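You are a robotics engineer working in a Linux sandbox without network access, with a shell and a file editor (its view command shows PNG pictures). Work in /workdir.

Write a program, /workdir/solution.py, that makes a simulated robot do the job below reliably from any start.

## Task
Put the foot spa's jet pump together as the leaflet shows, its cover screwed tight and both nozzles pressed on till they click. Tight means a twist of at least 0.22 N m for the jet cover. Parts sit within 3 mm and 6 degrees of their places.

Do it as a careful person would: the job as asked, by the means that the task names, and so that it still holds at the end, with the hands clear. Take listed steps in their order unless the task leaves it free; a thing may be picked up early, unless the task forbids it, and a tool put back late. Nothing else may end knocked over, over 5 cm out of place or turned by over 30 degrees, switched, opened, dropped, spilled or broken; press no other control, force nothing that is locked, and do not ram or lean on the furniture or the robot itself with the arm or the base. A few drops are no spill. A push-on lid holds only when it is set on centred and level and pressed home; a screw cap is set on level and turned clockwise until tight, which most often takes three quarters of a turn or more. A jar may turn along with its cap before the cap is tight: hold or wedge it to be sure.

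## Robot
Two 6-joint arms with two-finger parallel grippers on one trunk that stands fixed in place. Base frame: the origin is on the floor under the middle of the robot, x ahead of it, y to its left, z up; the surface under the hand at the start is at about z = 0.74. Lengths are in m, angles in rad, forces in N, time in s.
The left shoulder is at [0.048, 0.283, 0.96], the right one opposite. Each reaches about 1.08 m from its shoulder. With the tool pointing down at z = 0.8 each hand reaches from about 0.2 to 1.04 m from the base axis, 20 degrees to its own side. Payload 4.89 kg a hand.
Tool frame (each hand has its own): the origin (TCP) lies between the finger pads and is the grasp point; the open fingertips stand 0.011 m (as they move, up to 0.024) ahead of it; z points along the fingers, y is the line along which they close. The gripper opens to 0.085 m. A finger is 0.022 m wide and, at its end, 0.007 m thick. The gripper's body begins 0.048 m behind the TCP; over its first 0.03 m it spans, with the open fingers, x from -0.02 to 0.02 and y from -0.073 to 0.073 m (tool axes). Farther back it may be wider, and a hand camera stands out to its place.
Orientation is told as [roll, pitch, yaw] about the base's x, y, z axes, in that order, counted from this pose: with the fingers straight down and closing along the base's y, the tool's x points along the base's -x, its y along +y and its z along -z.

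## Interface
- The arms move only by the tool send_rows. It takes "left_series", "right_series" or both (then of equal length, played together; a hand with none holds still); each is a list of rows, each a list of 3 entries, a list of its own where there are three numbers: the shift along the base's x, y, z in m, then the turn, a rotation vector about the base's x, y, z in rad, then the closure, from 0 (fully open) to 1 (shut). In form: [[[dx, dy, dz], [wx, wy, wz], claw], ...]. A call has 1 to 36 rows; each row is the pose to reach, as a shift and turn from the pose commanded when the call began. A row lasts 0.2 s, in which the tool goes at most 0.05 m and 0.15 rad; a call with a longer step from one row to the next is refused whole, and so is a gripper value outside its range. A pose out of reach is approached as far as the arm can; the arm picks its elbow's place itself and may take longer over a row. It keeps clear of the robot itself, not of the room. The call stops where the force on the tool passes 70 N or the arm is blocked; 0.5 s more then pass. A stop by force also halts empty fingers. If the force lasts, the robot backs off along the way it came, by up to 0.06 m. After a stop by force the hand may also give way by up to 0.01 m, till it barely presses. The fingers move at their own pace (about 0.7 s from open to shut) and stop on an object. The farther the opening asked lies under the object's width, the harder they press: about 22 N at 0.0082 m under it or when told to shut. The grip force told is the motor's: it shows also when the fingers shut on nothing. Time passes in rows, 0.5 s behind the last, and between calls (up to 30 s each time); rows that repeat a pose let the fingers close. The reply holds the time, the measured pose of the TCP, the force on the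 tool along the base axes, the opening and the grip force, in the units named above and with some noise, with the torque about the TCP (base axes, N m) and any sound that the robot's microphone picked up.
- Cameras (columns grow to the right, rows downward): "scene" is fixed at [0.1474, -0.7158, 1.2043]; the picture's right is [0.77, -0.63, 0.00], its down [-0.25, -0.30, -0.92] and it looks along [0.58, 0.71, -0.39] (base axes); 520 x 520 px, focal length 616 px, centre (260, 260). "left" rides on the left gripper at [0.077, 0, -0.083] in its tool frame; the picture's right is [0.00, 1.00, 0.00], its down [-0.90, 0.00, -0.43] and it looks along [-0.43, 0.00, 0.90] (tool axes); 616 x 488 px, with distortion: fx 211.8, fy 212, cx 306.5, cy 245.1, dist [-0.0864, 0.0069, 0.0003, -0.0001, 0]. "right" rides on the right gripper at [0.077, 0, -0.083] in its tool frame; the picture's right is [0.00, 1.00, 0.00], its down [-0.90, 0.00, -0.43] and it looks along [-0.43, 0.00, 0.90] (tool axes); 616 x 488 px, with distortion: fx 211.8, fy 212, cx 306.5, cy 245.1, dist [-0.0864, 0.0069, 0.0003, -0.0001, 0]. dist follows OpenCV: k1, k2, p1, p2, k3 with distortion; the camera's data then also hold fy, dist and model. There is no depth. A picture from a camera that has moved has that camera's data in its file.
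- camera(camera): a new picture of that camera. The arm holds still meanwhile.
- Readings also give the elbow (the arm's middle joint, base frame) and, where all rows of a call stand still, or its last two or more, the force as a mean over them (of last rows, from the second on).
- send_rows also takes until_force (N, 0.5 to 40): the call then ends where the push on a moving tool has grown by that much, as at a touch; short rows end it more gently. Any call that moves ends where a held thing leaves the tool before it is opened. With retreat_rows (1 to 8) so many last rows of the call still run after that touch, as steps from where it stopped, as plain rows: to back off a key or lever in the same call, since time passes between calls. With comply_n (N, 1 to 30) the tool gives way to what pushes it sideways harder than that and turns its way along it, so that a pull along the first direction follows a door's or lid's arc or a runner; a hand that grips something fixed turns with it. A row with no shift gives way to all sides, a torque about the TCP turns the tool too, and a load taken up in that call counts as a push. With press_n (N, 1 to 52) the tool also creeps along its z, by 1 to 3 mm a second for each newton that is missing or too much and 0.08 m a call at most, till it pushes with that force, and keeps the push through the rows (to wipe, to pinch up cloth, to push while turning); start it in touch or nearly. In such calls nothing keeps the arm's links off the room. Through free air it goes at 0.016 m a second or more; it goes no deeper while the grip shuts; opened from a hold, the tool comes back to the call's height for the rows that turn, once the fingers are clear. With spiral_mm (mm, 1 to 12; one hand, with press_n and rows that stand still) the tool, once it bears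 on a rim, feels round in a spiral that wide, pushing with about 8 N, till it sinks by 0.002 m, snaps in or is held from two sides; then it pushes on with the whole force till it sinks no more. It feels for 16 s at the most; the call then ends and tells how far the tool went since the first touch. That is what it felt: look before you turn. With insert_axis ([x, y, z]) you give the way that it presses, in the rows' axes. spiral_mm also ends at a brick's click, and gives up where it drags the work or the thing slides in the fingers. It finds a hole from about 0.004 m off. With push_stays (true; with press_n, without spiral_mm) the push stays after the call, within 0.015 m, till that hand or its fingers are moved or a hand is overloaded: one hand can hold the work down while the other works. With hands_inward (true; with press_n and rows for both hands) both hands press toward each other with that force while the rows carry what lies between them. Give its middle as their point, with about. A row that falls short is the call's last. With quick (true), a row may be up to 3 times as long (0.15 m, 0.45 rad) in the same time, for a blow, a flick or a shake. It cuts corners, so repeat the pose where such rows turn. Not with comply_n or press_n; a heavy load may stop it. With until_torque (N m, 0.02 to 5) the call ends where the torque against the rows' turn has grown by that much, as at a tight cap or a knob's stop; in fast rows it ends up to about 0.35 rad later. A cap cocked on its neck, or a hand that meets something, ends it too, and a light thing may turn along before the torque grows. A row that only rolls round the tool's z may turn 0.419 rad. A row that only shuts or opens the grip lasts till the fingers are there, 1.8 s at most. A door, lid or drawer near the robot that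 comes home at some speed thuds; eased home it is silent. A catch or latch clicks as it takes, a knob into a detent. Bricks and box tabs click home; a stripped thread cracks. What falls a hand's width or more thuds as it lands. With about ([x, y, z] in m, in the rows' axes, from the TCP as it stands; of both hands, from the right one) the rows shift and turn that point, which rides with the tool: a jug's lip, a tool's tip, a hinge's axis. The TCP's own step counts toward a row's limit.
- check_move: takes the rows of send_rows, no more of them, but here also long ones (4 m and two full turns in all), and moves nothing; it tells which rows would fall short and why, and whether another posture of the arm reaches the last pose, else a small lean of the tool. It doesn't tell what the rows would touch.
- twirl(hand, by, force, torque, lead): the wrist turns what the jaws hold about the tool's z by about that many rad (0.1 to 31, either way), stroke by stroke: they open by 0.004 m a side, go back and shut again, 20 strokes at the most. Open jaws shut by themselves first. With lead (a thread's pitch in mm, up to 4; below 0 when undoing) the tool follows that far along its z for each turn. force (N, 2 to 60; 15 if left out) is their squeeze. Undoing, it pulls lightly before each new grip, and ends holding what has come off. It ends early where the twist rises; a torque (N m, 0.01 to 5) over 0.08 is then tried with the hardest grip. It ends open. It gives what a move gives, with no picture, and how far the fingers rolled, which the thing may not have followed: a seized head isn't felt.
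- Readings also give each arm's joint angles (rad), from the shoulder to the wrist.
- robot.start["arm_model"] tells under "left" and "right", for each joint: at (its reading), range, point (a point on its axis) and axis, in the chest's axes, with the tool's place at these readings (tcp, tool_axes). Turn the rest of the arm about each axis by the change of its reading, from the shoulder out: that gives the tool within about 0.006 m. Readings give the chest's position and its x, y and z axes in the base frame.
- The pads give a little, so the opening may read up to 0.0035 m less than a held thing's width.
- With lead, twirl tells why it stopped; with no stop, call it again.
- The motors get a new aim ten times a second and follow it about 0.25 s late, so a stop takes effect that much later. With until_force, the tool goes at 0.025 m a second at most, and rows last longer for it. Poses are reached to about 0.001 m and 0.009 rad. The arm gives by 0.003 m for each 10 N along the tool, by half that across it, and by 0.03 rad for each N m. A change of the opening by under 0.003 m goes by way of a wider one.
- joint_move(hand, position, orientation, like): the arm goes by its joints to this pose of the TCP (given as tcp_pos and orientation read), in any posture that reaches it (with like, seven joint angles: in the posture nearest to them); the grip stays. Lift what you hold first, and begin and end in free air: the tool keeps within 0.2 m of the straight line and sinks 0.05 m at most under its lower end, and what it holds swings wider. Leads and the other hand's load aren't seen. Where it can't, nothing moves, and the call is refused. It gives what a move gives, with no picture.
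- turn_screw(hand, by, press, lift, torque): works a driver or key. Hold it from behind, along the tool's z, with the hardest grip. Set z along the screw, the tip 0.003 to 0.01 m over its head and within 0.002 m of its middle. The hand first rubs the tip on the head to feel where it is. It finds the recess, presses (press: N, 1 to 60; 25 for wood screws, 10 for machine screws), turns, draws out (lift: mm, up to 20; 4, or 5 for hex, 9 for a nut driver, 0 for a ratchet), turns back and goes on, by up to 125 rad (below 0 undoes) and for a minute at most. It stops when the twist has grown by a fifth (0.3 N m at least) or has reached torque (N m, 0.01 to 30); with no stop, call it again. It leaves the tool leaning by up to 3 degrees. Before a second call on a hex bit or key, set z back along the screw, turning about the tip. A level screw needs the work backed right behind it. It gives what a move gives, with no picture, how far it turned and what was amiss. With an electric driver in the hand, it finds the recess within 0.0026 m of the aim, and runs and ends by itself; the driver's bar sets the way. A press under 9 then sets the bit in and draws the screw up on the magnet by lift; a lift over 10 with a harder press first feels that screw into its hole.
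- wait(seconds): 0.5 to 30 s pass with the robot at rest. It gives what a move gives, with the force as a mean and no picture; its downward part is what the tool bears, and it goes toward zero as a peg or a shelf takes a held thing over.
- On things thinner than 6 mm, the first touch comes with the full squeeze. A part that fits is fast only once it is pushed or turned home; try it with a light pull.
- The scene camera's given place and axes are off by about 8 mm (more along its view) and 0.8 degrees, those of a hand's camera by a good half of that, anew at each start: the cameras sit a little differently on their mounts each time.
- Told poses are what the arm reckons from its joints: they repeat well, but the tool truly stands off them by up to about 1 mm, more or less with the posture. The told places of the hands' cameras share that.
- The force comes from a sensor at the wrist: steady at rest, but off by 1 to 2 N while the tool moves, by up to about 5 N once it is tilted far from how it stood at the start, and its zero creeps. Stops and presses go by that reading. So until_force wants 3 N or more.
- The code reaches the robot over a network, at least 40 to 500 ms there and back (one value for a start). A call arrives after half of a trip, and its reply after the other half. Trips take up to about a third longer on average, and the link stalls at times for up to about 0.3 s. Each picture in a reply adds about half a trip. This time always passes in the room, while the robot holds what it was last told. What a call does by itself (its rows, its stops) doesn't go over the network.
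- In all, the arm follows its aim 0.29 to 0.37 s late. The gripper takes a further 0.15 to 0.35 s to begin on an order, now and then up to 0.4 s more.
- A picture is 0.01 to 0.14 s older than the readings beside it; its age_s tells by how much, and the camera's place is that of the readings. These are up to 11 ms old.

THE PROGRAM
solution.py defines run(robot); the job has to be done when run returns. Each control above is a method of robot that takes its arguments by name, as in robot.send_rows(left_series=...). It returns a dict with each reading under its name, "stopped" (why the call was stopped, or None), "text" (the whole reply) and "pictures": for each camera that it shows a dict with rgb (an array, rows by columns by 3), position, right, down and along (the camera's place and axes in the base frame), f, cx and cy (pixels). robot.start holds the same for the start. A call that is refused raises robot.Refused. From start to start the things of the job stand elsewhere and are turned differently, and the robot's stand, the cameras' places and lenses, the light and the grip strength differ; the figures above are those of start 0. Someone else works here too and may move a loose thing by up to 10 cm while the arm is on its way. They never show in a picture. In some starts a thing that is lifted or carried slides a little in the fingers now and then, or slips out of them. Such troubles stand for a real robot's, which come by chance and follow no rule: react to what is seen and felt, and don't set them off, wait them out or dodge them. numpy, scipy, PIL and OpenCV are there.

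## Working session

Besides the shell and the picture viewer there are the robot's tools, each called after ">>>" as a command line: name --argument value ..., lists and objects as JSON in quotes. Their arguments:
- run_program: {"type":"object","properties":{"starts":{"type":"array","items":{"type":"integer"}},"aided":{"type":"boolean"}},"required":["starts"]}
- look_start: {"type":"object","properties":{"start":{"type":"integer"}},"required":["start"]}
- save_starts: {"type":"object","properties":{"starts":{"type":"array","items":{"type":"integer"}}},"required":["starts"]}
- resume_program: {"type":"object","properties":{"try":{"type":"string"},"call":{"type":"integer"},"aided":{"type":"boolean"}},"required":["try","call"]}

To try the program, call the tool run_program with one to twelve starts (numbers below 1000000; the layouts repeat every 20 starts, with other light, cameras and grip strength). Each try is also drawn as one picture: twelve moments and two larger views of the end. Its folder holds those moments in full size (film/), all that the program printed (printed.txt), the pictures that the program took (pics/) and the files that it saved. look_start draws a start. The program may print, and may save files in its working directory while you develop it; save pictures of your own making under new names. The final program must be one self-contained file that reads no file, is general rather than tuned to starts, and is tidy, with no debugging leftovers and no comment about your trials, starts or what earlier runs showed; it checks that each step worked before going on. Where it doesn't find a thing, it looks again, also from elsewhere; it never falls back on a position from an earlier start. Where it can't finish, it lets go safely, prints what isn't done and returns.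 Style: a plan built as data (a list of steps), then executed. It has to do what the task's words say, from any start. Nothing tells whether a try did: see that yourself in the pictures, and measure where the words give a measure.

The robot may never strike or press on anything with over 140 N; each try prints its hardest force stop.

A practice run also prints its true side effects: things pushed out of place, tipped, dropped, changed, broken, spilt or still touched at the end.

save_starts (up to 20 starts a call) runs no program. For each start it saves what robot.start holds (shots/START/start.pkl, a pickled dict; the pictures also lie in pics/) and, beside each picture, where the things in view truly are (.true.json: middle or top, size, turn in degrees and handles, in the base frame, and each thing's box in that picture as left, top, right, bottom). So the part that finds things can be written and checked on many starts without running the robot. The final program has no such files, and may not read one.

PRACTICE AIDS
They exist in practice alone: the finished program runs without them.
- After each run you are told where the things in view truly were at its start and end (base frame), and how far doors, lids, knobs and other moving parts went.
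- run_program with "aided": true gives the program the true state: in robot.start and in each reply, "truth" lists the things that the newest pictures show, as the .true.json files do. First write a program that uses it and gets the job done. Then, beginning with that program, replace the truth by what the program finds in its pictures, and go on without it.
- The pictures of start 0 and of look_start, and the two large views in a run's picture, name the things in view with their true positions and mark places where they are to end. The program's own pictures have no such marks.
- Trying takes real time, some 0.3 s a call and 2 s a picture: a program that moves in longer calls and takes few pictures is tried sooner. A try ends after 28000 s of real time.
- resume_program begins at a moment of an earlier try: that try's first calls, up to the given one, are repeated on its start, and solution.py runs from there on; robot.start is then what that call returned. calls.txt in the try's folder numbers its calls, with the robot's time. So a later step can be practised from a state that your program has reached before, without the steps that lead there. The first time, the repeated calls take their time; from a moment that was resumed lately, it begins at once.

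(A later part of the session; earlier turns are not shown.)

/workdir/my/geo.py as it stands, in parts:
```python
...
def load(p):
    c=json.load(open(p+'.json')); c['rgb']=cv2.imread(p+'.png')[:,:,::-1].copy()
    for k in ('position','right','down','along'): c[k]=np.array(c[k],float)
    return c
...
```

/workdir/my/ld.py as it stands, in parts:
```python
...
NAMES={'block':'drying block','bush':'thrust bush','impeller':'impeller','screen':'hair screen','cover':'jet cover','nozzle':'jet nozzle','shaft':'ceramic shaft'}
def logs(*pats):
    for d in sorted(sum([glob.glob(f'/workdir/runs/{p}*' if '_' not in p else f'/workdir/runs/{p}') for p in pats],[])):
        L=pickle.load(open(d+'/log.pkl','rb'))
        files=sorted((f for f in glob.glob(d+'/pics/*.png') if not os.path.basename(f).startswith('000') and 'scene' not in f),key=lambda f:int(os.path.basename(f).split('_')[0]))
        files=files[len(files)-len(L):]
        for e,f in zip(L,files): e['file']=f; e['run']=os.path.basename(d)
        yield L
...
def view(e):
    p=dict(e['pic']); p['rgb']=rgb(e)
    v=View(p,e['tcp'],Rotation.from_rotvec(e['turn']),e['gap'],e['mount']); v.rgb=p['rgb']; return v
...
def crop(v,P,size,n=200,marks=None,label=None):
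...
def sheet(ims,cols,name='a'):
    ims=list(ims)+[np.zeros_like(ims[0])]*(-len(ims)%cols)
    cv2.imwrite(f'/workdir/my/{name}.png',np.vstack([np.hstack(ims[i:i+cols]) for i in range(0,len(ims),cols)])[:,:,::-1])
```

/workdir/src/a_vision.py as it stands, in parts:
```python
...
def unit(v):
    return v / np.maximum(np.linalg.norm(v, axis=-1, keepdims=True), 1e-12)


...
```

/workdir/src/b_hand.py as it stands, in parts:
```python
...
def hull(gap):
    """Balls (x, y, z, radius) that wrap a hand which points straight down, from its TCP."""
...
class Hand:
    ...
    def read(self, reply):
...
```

```bash
cd /workdir && for r in 51 52 58; do grep -B5 -A3 "left the tool" runs/014_start$r/notes.txt | head -8| cut -c1-200; echo; done; echo 56; sed -n '/==== lay the/,/==== set/p' runs/014_start56/notes.txt | head -22 | cut -c1-200; echo 46; sed -n '/==== press the second/,$p' runs/014_start46/notes.txt | head -16 | cut -c1-200
```

```text
47 set_gap (left 0.002) -> None (0.0013 0.1)
49 lower (left [0.7069 -0.0406 0.8569] 6) -> True ([0.7072 -0.0407 0.8607] [-0.1 -0.2 1.1] None)
49 feel_foot (. shaft 0 0.799) -> 0.7988 
49 ==== slide the thrust bush onto the shaft
49 choose_grip (. . bush [0.596 -0.062 0.74]) -> (left -0.3454 0) 
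50   >> (stopped in row 2 (left hand): the held thing left the tool; the commanded pose is now the measured one)
50 !! take (. bush [0.596 -0.062]) the left arm did not get where it was sent (stopped in row 2 (left hand): the held thing left the tool; the commanded pose is now the measured one)
51 set_gap (left 0.01) -> None (0.0096 0)

47 set_gap (left 0.002) -> None (0.0019 0)
49 lower (left [0.657 0.0598 0.8569] 6) -> True ([0.6566 0.0597 0.8607] [-0.3 0.1 1.8] None)
49 feel_foot (. shaft 0 0.799) -> 0.7988 
49 ==== slide the thrust bush onto the shaft
49 choose_grip (. . bush [0.788 0.15 0.74]) -> (left -0.1815 0) 
50   >> (stopped in row 3 (left hand): the held thing left the tool; the commanded pose is now the measured one)
50 !! take (. bush [0.788 0.15]) the left arm did not get where it was sent (stopped in row 3 (left hand): the held thing left the tool; the commanded pose is now the measured one)
51 set_gap (left 0.0099) -> None (0.0099 0.1)

47 set_gap (left 0.002) -> None (0.0013 0)
49 lower (left [0.7072 0.0602 0.8569] 6) -> True ([0.7076 0.0604 0.8606] [0.1 0.3 1.1] None)
49 feel_foot (. shaft 0 0.799) -> 0.7987 
49 ==== slide the thrust bush onto the shaft
49 choose_grip (. . bush [0.546 0.028 0.74]) -> (left -0.4624 0) 
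50   >> (stopped in row 2 (left hand): the held thing left the tool; the commanded pose is now the measured one)
50 !! take (. bush [0.546 0.028]) the left arm did not get where it was sent (stopped in row 2 (left hand): the held thing left the tool; the commanded pose is now the measured one)
51 set_gap (left 0.0093) -> None (0.0088 0)

56
89 ==== lay the hair screen on its ledge
89 choose_grip (. . screen [0.458 -0.03 0.74]) -> (left -0.6213 0) 
92 measure (. (. . .) [0.456 -0.03 0.74] 0.008) -> ([0.4564 -0.0292 0.74] 0.4815) ((0.457 -0.029 0.748) 114 0)
92 choose_grip (. (left) screen [0.4564 -0.0292 0.74] None) -> (left -0.6218 0) 
95 measure (. (. . .) [0.4564 -0.0292 0.74] 0.006) -> ([0.4569 -0.0295 0.74] 0.7556) ((0.457 -0.029 0.748) 114 0)
97 lower (left [0.4569 -0.0295 0.7701]) -> False ([0.4568 -0.029 0.7697] [-0.2 -0.5 0.6] None)
98 set_gap (left 0) -> None (0 24.2)
98 !! take (. screen [0.458 -0.03]) the fingers did not close on the screen
99 set_gap (left 0.008) -> None (0.0081 0)
102 set_gap (left 0.006) -> None (0.0059 0.1)
104 lower (left [0.6569 0.0596 0.878] 6) -> False ([0.6564 0.0599 0.8781] [0.3 0 0.7] None)
104 feel_foot (. screen 0 0.841) -> None 
119 choose_grip (. . screen [0.376 0.026 0.74]) -> (left 0.5741 0) 
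121 measure (. (. . .) [0.378 0.024 0.74] 0.008) -> ([0.378 0.0244 0.74] 0.5926) ((0.378 0.025 0.749) 112 0)
121 choose_grip (. (left) screen [0.378 0.0244 0.74] None) -> (left 0.5739 0) 
124 measure (. (. . .) [0.378 0.0244 0.74] 0.006) -> ([0.3782 0.0243 0.74] 0.7037) ((0.378 0.025 0.749) 112 0)
126 lower (left [0.3782 0.0243 0.7701]) -> False ([0.3785 0.0245 0.7698] [-0.1 -0.1 -0.1] None)
127 set_gap (left 0) -> None (0.0136 31.5)
128 take (. screen [0.376 0.026]) -> left 
132 lower (left [0.6572 0.0595 0.8668]) -> True ([0.6574 0.0594 0.8704] [-0.9 -0.8 1.4] (foot 0.8406))
133 set_gap (left 0.0216) -> None (0.0217 0)
136 set_gap (left 0.006) -> None (0.0053 0)
46
210 ==== press the second nozzle on
210 !! choose_grip (. . nozzle [0.984 0.174 0.74]) there is no room to grip the nozzle
210 !! take (. nozzle [0.984 0.174]) there is no room to grip the nozzle
211 set_gap (right 0.0152) -> None (0.0152 0.2)
214 set_gap (right 0.007) -> None (0.0064 0.1)
216 lower (right [0.6542 0.074 0.8891] 6) -> False ([0.6545 0.0739 0.8883] [-0.3 -0.1 0.9] None)
216 feel_foot (. nozzle -1 0.851) -> None 
216 choose_grip (. . nozzle [0.656 0.37 0.74]) -> (left -1.058 0) 
220 measure (. (. . .) [0.656 0.37 0.74] 0.008) -> ([0.6512 0.3789 0.74] 0.1639) ((0.66 0.146 0.86) 64 0)
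220 take (. nozzle [0.656 0.37]) -> None 
220 choose_grip (. . nozzle [0.694 -0.296 0.74]) -> (right 2.184 0) 
224 measure (. (. . .) [0.69 -0.302 0.74] 0.008) -> ([0.6902 -0.3025 0.74] 0.9508) ((0.69 -0.303 0.749) 97 0)
224 choose_grip (. (right) nozzle [0.6902 -0.3025 0.74] None) -> (right 2.174 0) 
227 measure (. (. . .) [0.6902 -0.3025 0.74] 0.006) -> ([0.6901 -0.3026 0.74] 0.9831) ((0.69 -0.303 0.749) 97 0)
229 lower (right [0.6901 -0.3026 0.7746]) -> False ([0.6906 -0.3027 0.7742] [-0.2 -0.5 0.4] None)
230 set_gap (right 0) -> None (0.0148 38.2)
```

```bash
cd /workdir && sed -n '/==== slide the thrust/,/==== slide the imp/p' runs/014_start48/notes.txt | head -20 | cut -c1-180;  sed -n '/==== press the second/,$p' runs/014_start48/notes.txt | grep -v -E "feel_foot|0.007\)|0.008\) -> None| 6\) -> False" | cut -c1-180
```

```text
49 ==== slide the thrust bush onto the shaft
49 choose_grip (. . bush [0.702 0.108 0.74]) -> (left -0.2636 0) 
52 measure (. (. . .) [0.702 0.108 0.74] 0.008) -> ([0.7025 0.1072 0.74] 0.9851) ((0.703 0.107 0.744) -7 0)
52 choose_grip (. (left) bush [0.7025 0.1072 0.74] None) -> (left -0.2644 0) 
55 measure (. (. . .) [0.7025 0.1072 0.74] 0.006) -> ([0.7028 0.1073 0.74] 1) ((0.703 0.107 0.744) -7 0)
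57 lower (left [0.7028 0.1073 0.7664]) -> False ([0.7027 0.1077 0.7662] [-0.3 -0.1 0.3] None)
58 set_gap (left 0) -> None (0.0196 43.8)
59 take (. bush [0.702 0.108]) -> left 
60   >> (stopped in row 6 (left hand): the held thing left the tool; the commanded pose is now the measured one)
61 set_gap (left 0.008) -> None (0.008 0.1)
64 set_gap (left 0.012) -> None (0.012 0.1)
66 lower (left [0.7071 -0.0402 0.8381] 6) -> False ([0.707 -0.0405 0.8383] [0 0.2 0.4] None)
66 feel_foot (. bush 0 0.809) -> None 
70 choose_grip (. . bush [0.708 0.108 0.74]) -> (left 0.7386 0) 
73 measure (. (. . .) [0.708 0.106 0.74] 0.008) -> ([0.7079 0.1065 0.74] 0.9104) ((0.708 0.107 0.744) -3 0)
73 choose_grip (. (left) bush [0.7079 0.1065 0.74] None) -> (left 0.5366 0) 
76 measure (. (. . .) [0.7079 0.1065 0.74] 0.006) -> ([0.7115 0.1014 0.74] 0) ((0.761 0.124 0.744) 4 0)
79 take (. bush [0.708 0.108]) -> None 
79 choose_grip (. . bush [0.76 0.124 0.74]) -> (left -1.023 0) 
81 measure (. (. . .) [0.762 0.124 0.74] 0.008) -> ([0.761 0.1246 0.74] 1) ((0.761 0.124 0.744) 4 0)
233 ==== press the second nozzle on
233 choose_grip (. . nozzle [0.594 0.012 0.74]) -> (right -0.7159 0) 
236 measure (. (. . .) [0.592 0.012 0.74] 0.008) -> ([0.5924 0.0136 0.74] 1) ((0.593 0.013 0.749) -120 0)
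236 choose_grip (. (right) nozzle [0.5924 0.0136 0.74] None) -> (right -0.7127 0) 
239 measure (. (. . .) [0.5924 0.0136 0.74] 0.006) -> ([0.5926 0.0135 0.74] 0.9661) ((0.593 0.013 0.749) -120 0)
241 lower (right [0.5926 0.0135 0.7746]) -> False ([0.5928 0.0139 0.7738] [1.2 1 0.5] None)
242 set_gap (right 0) -> None (0.0153 43.5)
243 take (. nozzle [0.594 0.012]) -> right 
244   >> (stopped in row 6 (right hand): the held thing left the tool; the commanded pose is now the measured one)
250 !! choose_grip (. . nozzle [0.956 -0.034 0.74]) there is no room to grip the nozzle
250 !! take (. nozzle [0.956 -0.034]) there is no room to grip the nozzle
251 set_gap (right 0.016) -> None (0.016 0)
256 choose_grip (. . nozzle [0.592 -0.152 0.74]) -> (right -1.76 0) 
260 measure (. (. . .) [0.592 -0.152 0.74] 0.008) -> ([0.5907 -0.1448 0.74] 0) ((0.604 0.027 0.749) -46 90)
260 take (. nozzle [0.592 -0.152]) -> None 
260 choose_grip (. . nozzle [0.61 0.03 0.74]) -> (right 0.0963 0) 
262 measure (. (. . .) [0.608 0.032 0.74] 0.008) -> ([0.6045 0.0297 0.74] 0.5763) ((0.604 0.027 0.749) -46 90)
262 choose_grip (. (right) nozzle [0.6045 0.0297 0.74] None) -> (right 0.0997 0) 
265 measure (. (. . .) [0.6045 0.0297 0.74] 0.006) -> ([0.6023 0.0301 0.74] 0.339) ((0.604 0.027 0.749) -46 90)
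268 take (. nozzle [0.61 0.03]) -> None 
268 choose_grip (. . nozzle [0.606 0.034 0.74]) -> (right 0.1041 0) 
270 measure (. (. . .) [0.608 0.032 0.74] 0.008) -> ([0.6044 0.0296 0.74] 0.5254) ((0.604 0.027 0.749) -46 90)
270 choose_grip (. (right) nozzle [0.6044 0.0296 0.74] None) -> (right 0.0997 0) 
273 measure (. (. . .) [0.6044 0.0296 0.74] 0.006) -> ([0.6022 0.0303 0.74] 0.4068) ((0.604 0.027 0.749) -46 90)
275 lower (right [0.6022 0.0303 0.7746]) -> False ([0.6024 0.0303 0.7745] [0.7 0.7 1.6] None)
276   >> (stopped in row 1 (right hand): the held thing left the tool; the commanded pose is now the measured one)
276 set_gap (right 0) -> None (0 34.5)
276 !! take (. nozzle [0.606 0.034]) the fingers did not close on the nozzle
285 choose_grip (. . nozzle [0.614 0.024 0.74]) -> (right -0.714 0) 
287 measure (. (. . .) [0.61 0.026 0.74] 0.008) -> ([0.6072 0.0263 0.74] 0.4754) ((0.606 0.023 0.749) -84 90)
287 choose_grip (. (right) nozzle [0.6072 0.0263 0.74] None) -> (right -0.7065 0) 
290 measure (. (. . .) [0.6072 0.0263 0.74] 0.006) -> ([0.6053 0.0279 0.74] 0.4068) ((0.606 0.023 0.749) -84 90)
292 lower (right [0.6053 0.0279 0.7746]) -> False ([0.6055 0.028 0.7739] [0.7 1.3 1.3] None)
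293 set_gap (right 0) -> None (0.0228 43.9)
293 !! take (. nozzle [0.614 0.024]) the fingers did not close on the nozzle
294 set_gap (right 0.0308) -> None (0.0312 0.1)
302 choose_grip (. . nozzle [0.612 0.026 0.74]) -> (right -0.1101 0) 
304 measure (. (. . .) [0.61 0.032 0.74] 0.008) -> ([0.6071 0.027 0.74] 0.4746) ((0.606 0.025 0.749) -71 90)
304 choose_grip (. (right) nozzle [0.6071 0.027 0.74] None) -> (right 0.0945 0) 
307 measure (. (. . .) [0.6071 0.027 0.74] 0.006) -> ([0.6057 0.0262 0.74] 0.5254) ((0.606 0.025 0.749) -71 90)
309 lower (right [0.6057 0.0262 0.7746]) -> False ([0.6058 0.0263 0.7742] [1.5 0.9 0.5] None)
310 set_gap (right 0) -> None (0.0125 43.8)
311 !! take (. nozzle [0.612 0.026]) it slipped out of the fingers
318 set_gap (right 0.016) -> None (0.016 0)
320 cpu 20.19 t 625.9
```

```bash
cd /workdir && cat > my/fallen.py <<'E'
exec(open('/workdir/my/ld.py').read())
def fallen(*pats, maxd=0.33):
    for L in logs(*pats):
        for e in L:
            for t in e['truth'] or []:
                n=[k for k,v in NAMES.items() if v==t['name']]
                if n and t['tilt']>10 and t['centre'][2]<0.78 and np.linalg.norm(np.array(t['centre'])-e['pic']['position'])<maxd and e['housing'] is not None:
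                    yield e,n[0],t
E
python3 - <<'E'
exec(open('/workdir/my/fallen.py').read())
ims=[]; cnt={}
for e,n,t in fallen('012','013','014',maxd=0.29):
    k=(e['run'],n); cnt[k]=cnt.get(k,0)+1
    if cnt[k]>(6 if n in('nozzle','impeller') else 4): continue
    ims.append(crop(view(e),np.array(t['centre']),0.075 if n=='impeller' else 0.05,label=f"{e['run'][4:]} {t['yaw']} {t['tilt']}"))
print(cnt); sheet(ims,6)
E
```

```text
{('012_start4', 'impeller'): 24, ('013_start14', 'shaft'): 4, ('013_start9', 'shaft'): 9, ('013_start9', 'bush'): 3, ('014_start48', 'nozzle'): 9}
```

View /workdir/my/a.png

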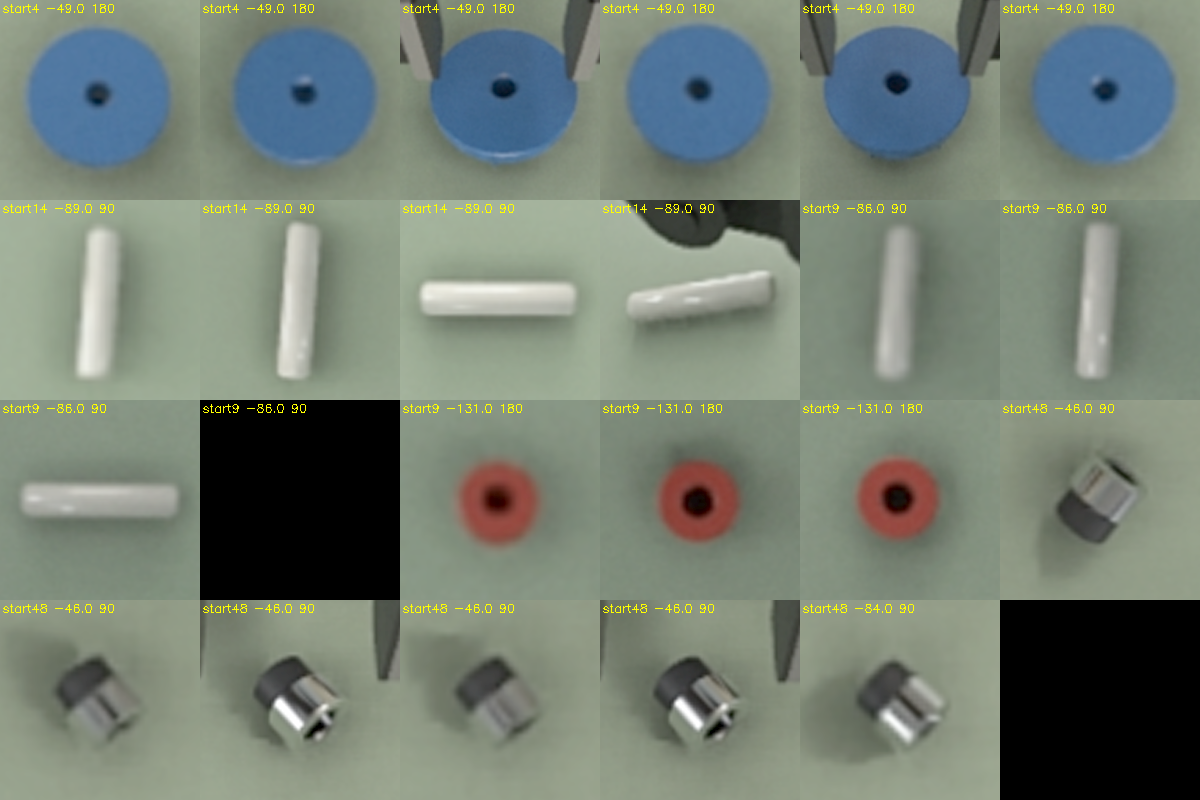

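```bash
cd /workdir && python3 - <<'E'
exec(open('/workdir/my/ld.py').read()); exec(open('/workdir/src/b_hand.py').read())
ims=[]
for s in range(20):
    d=pickle.load(open(f'shots/{s}/start.pkl','rb')); p=d['pictures']['scene']
    A=np.stack([p[k] for k in('right','down','along')],1)
    for side in ('left','right'):
        tcp=np.array(d[side+'_tcp_pos']); B=hull(0.085); q=(tcp+B[:,:3]-p['position'])@A
        px=q[:,:2]/q[:,2:]*p['f']+[p['cx'],p['cy']]; r=B[:,3]/q[:,2]*p['f']
        if px[-1,1]-r[-1]<10 or not 40<px[-1,0]<480: continue
        c=px[10]+[0,-10]; k=400/(0.3/q[10,2]*p['f'])
        M=np.array([[k,0,200-k*c[0]],[0,k,200-k*c[1]]]); im=cv2.warpAffine(np.asarray(p['rgb']),M,(400,400),flags=cv2.INTER_CUBIC); im=np.ascontiguousarray((255*(im/255)**.6).astype(np.uint8))
        for a,b in zip(px,r): cv2.circle(im,tuple((M@[*a,1]).round().astype(int).tolist()),int(b*k),(255,255,0),1)
        ims.append((abs(unit(tcp-p['position'])[0]),im))
ims.sort(key=lambda t:t[0]); print([round(t[0],2) for t in ims]); sheet([t[1] for t in ims[:2]+ims[-1:]],3)
E
```

```text
[np.float64(0.01), np.float64(0.1), np.float64(0.11), np.float64(0.14), np.float64(0.16), np.float64(0.17), np.float64(0.18), np.float64(0.18), np.float64(0.22), np.float64(0.23), np.float64(0.23), np.float64(0.23), np.float64(0.26), np.float64(0.26), np.float64(0.27), np.float64(0.37), np.float64(0.39), np.float64(0.42), np.float64(0.44), np.float64(0.46), np.float64(0.52), np.float64(0.53), np.float64(0.55), np.float64(0.56), np.float64(0.56), np.float64(0.57), np.float64(0.72), np.float64(0.78), np.float64(0.78)]
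```

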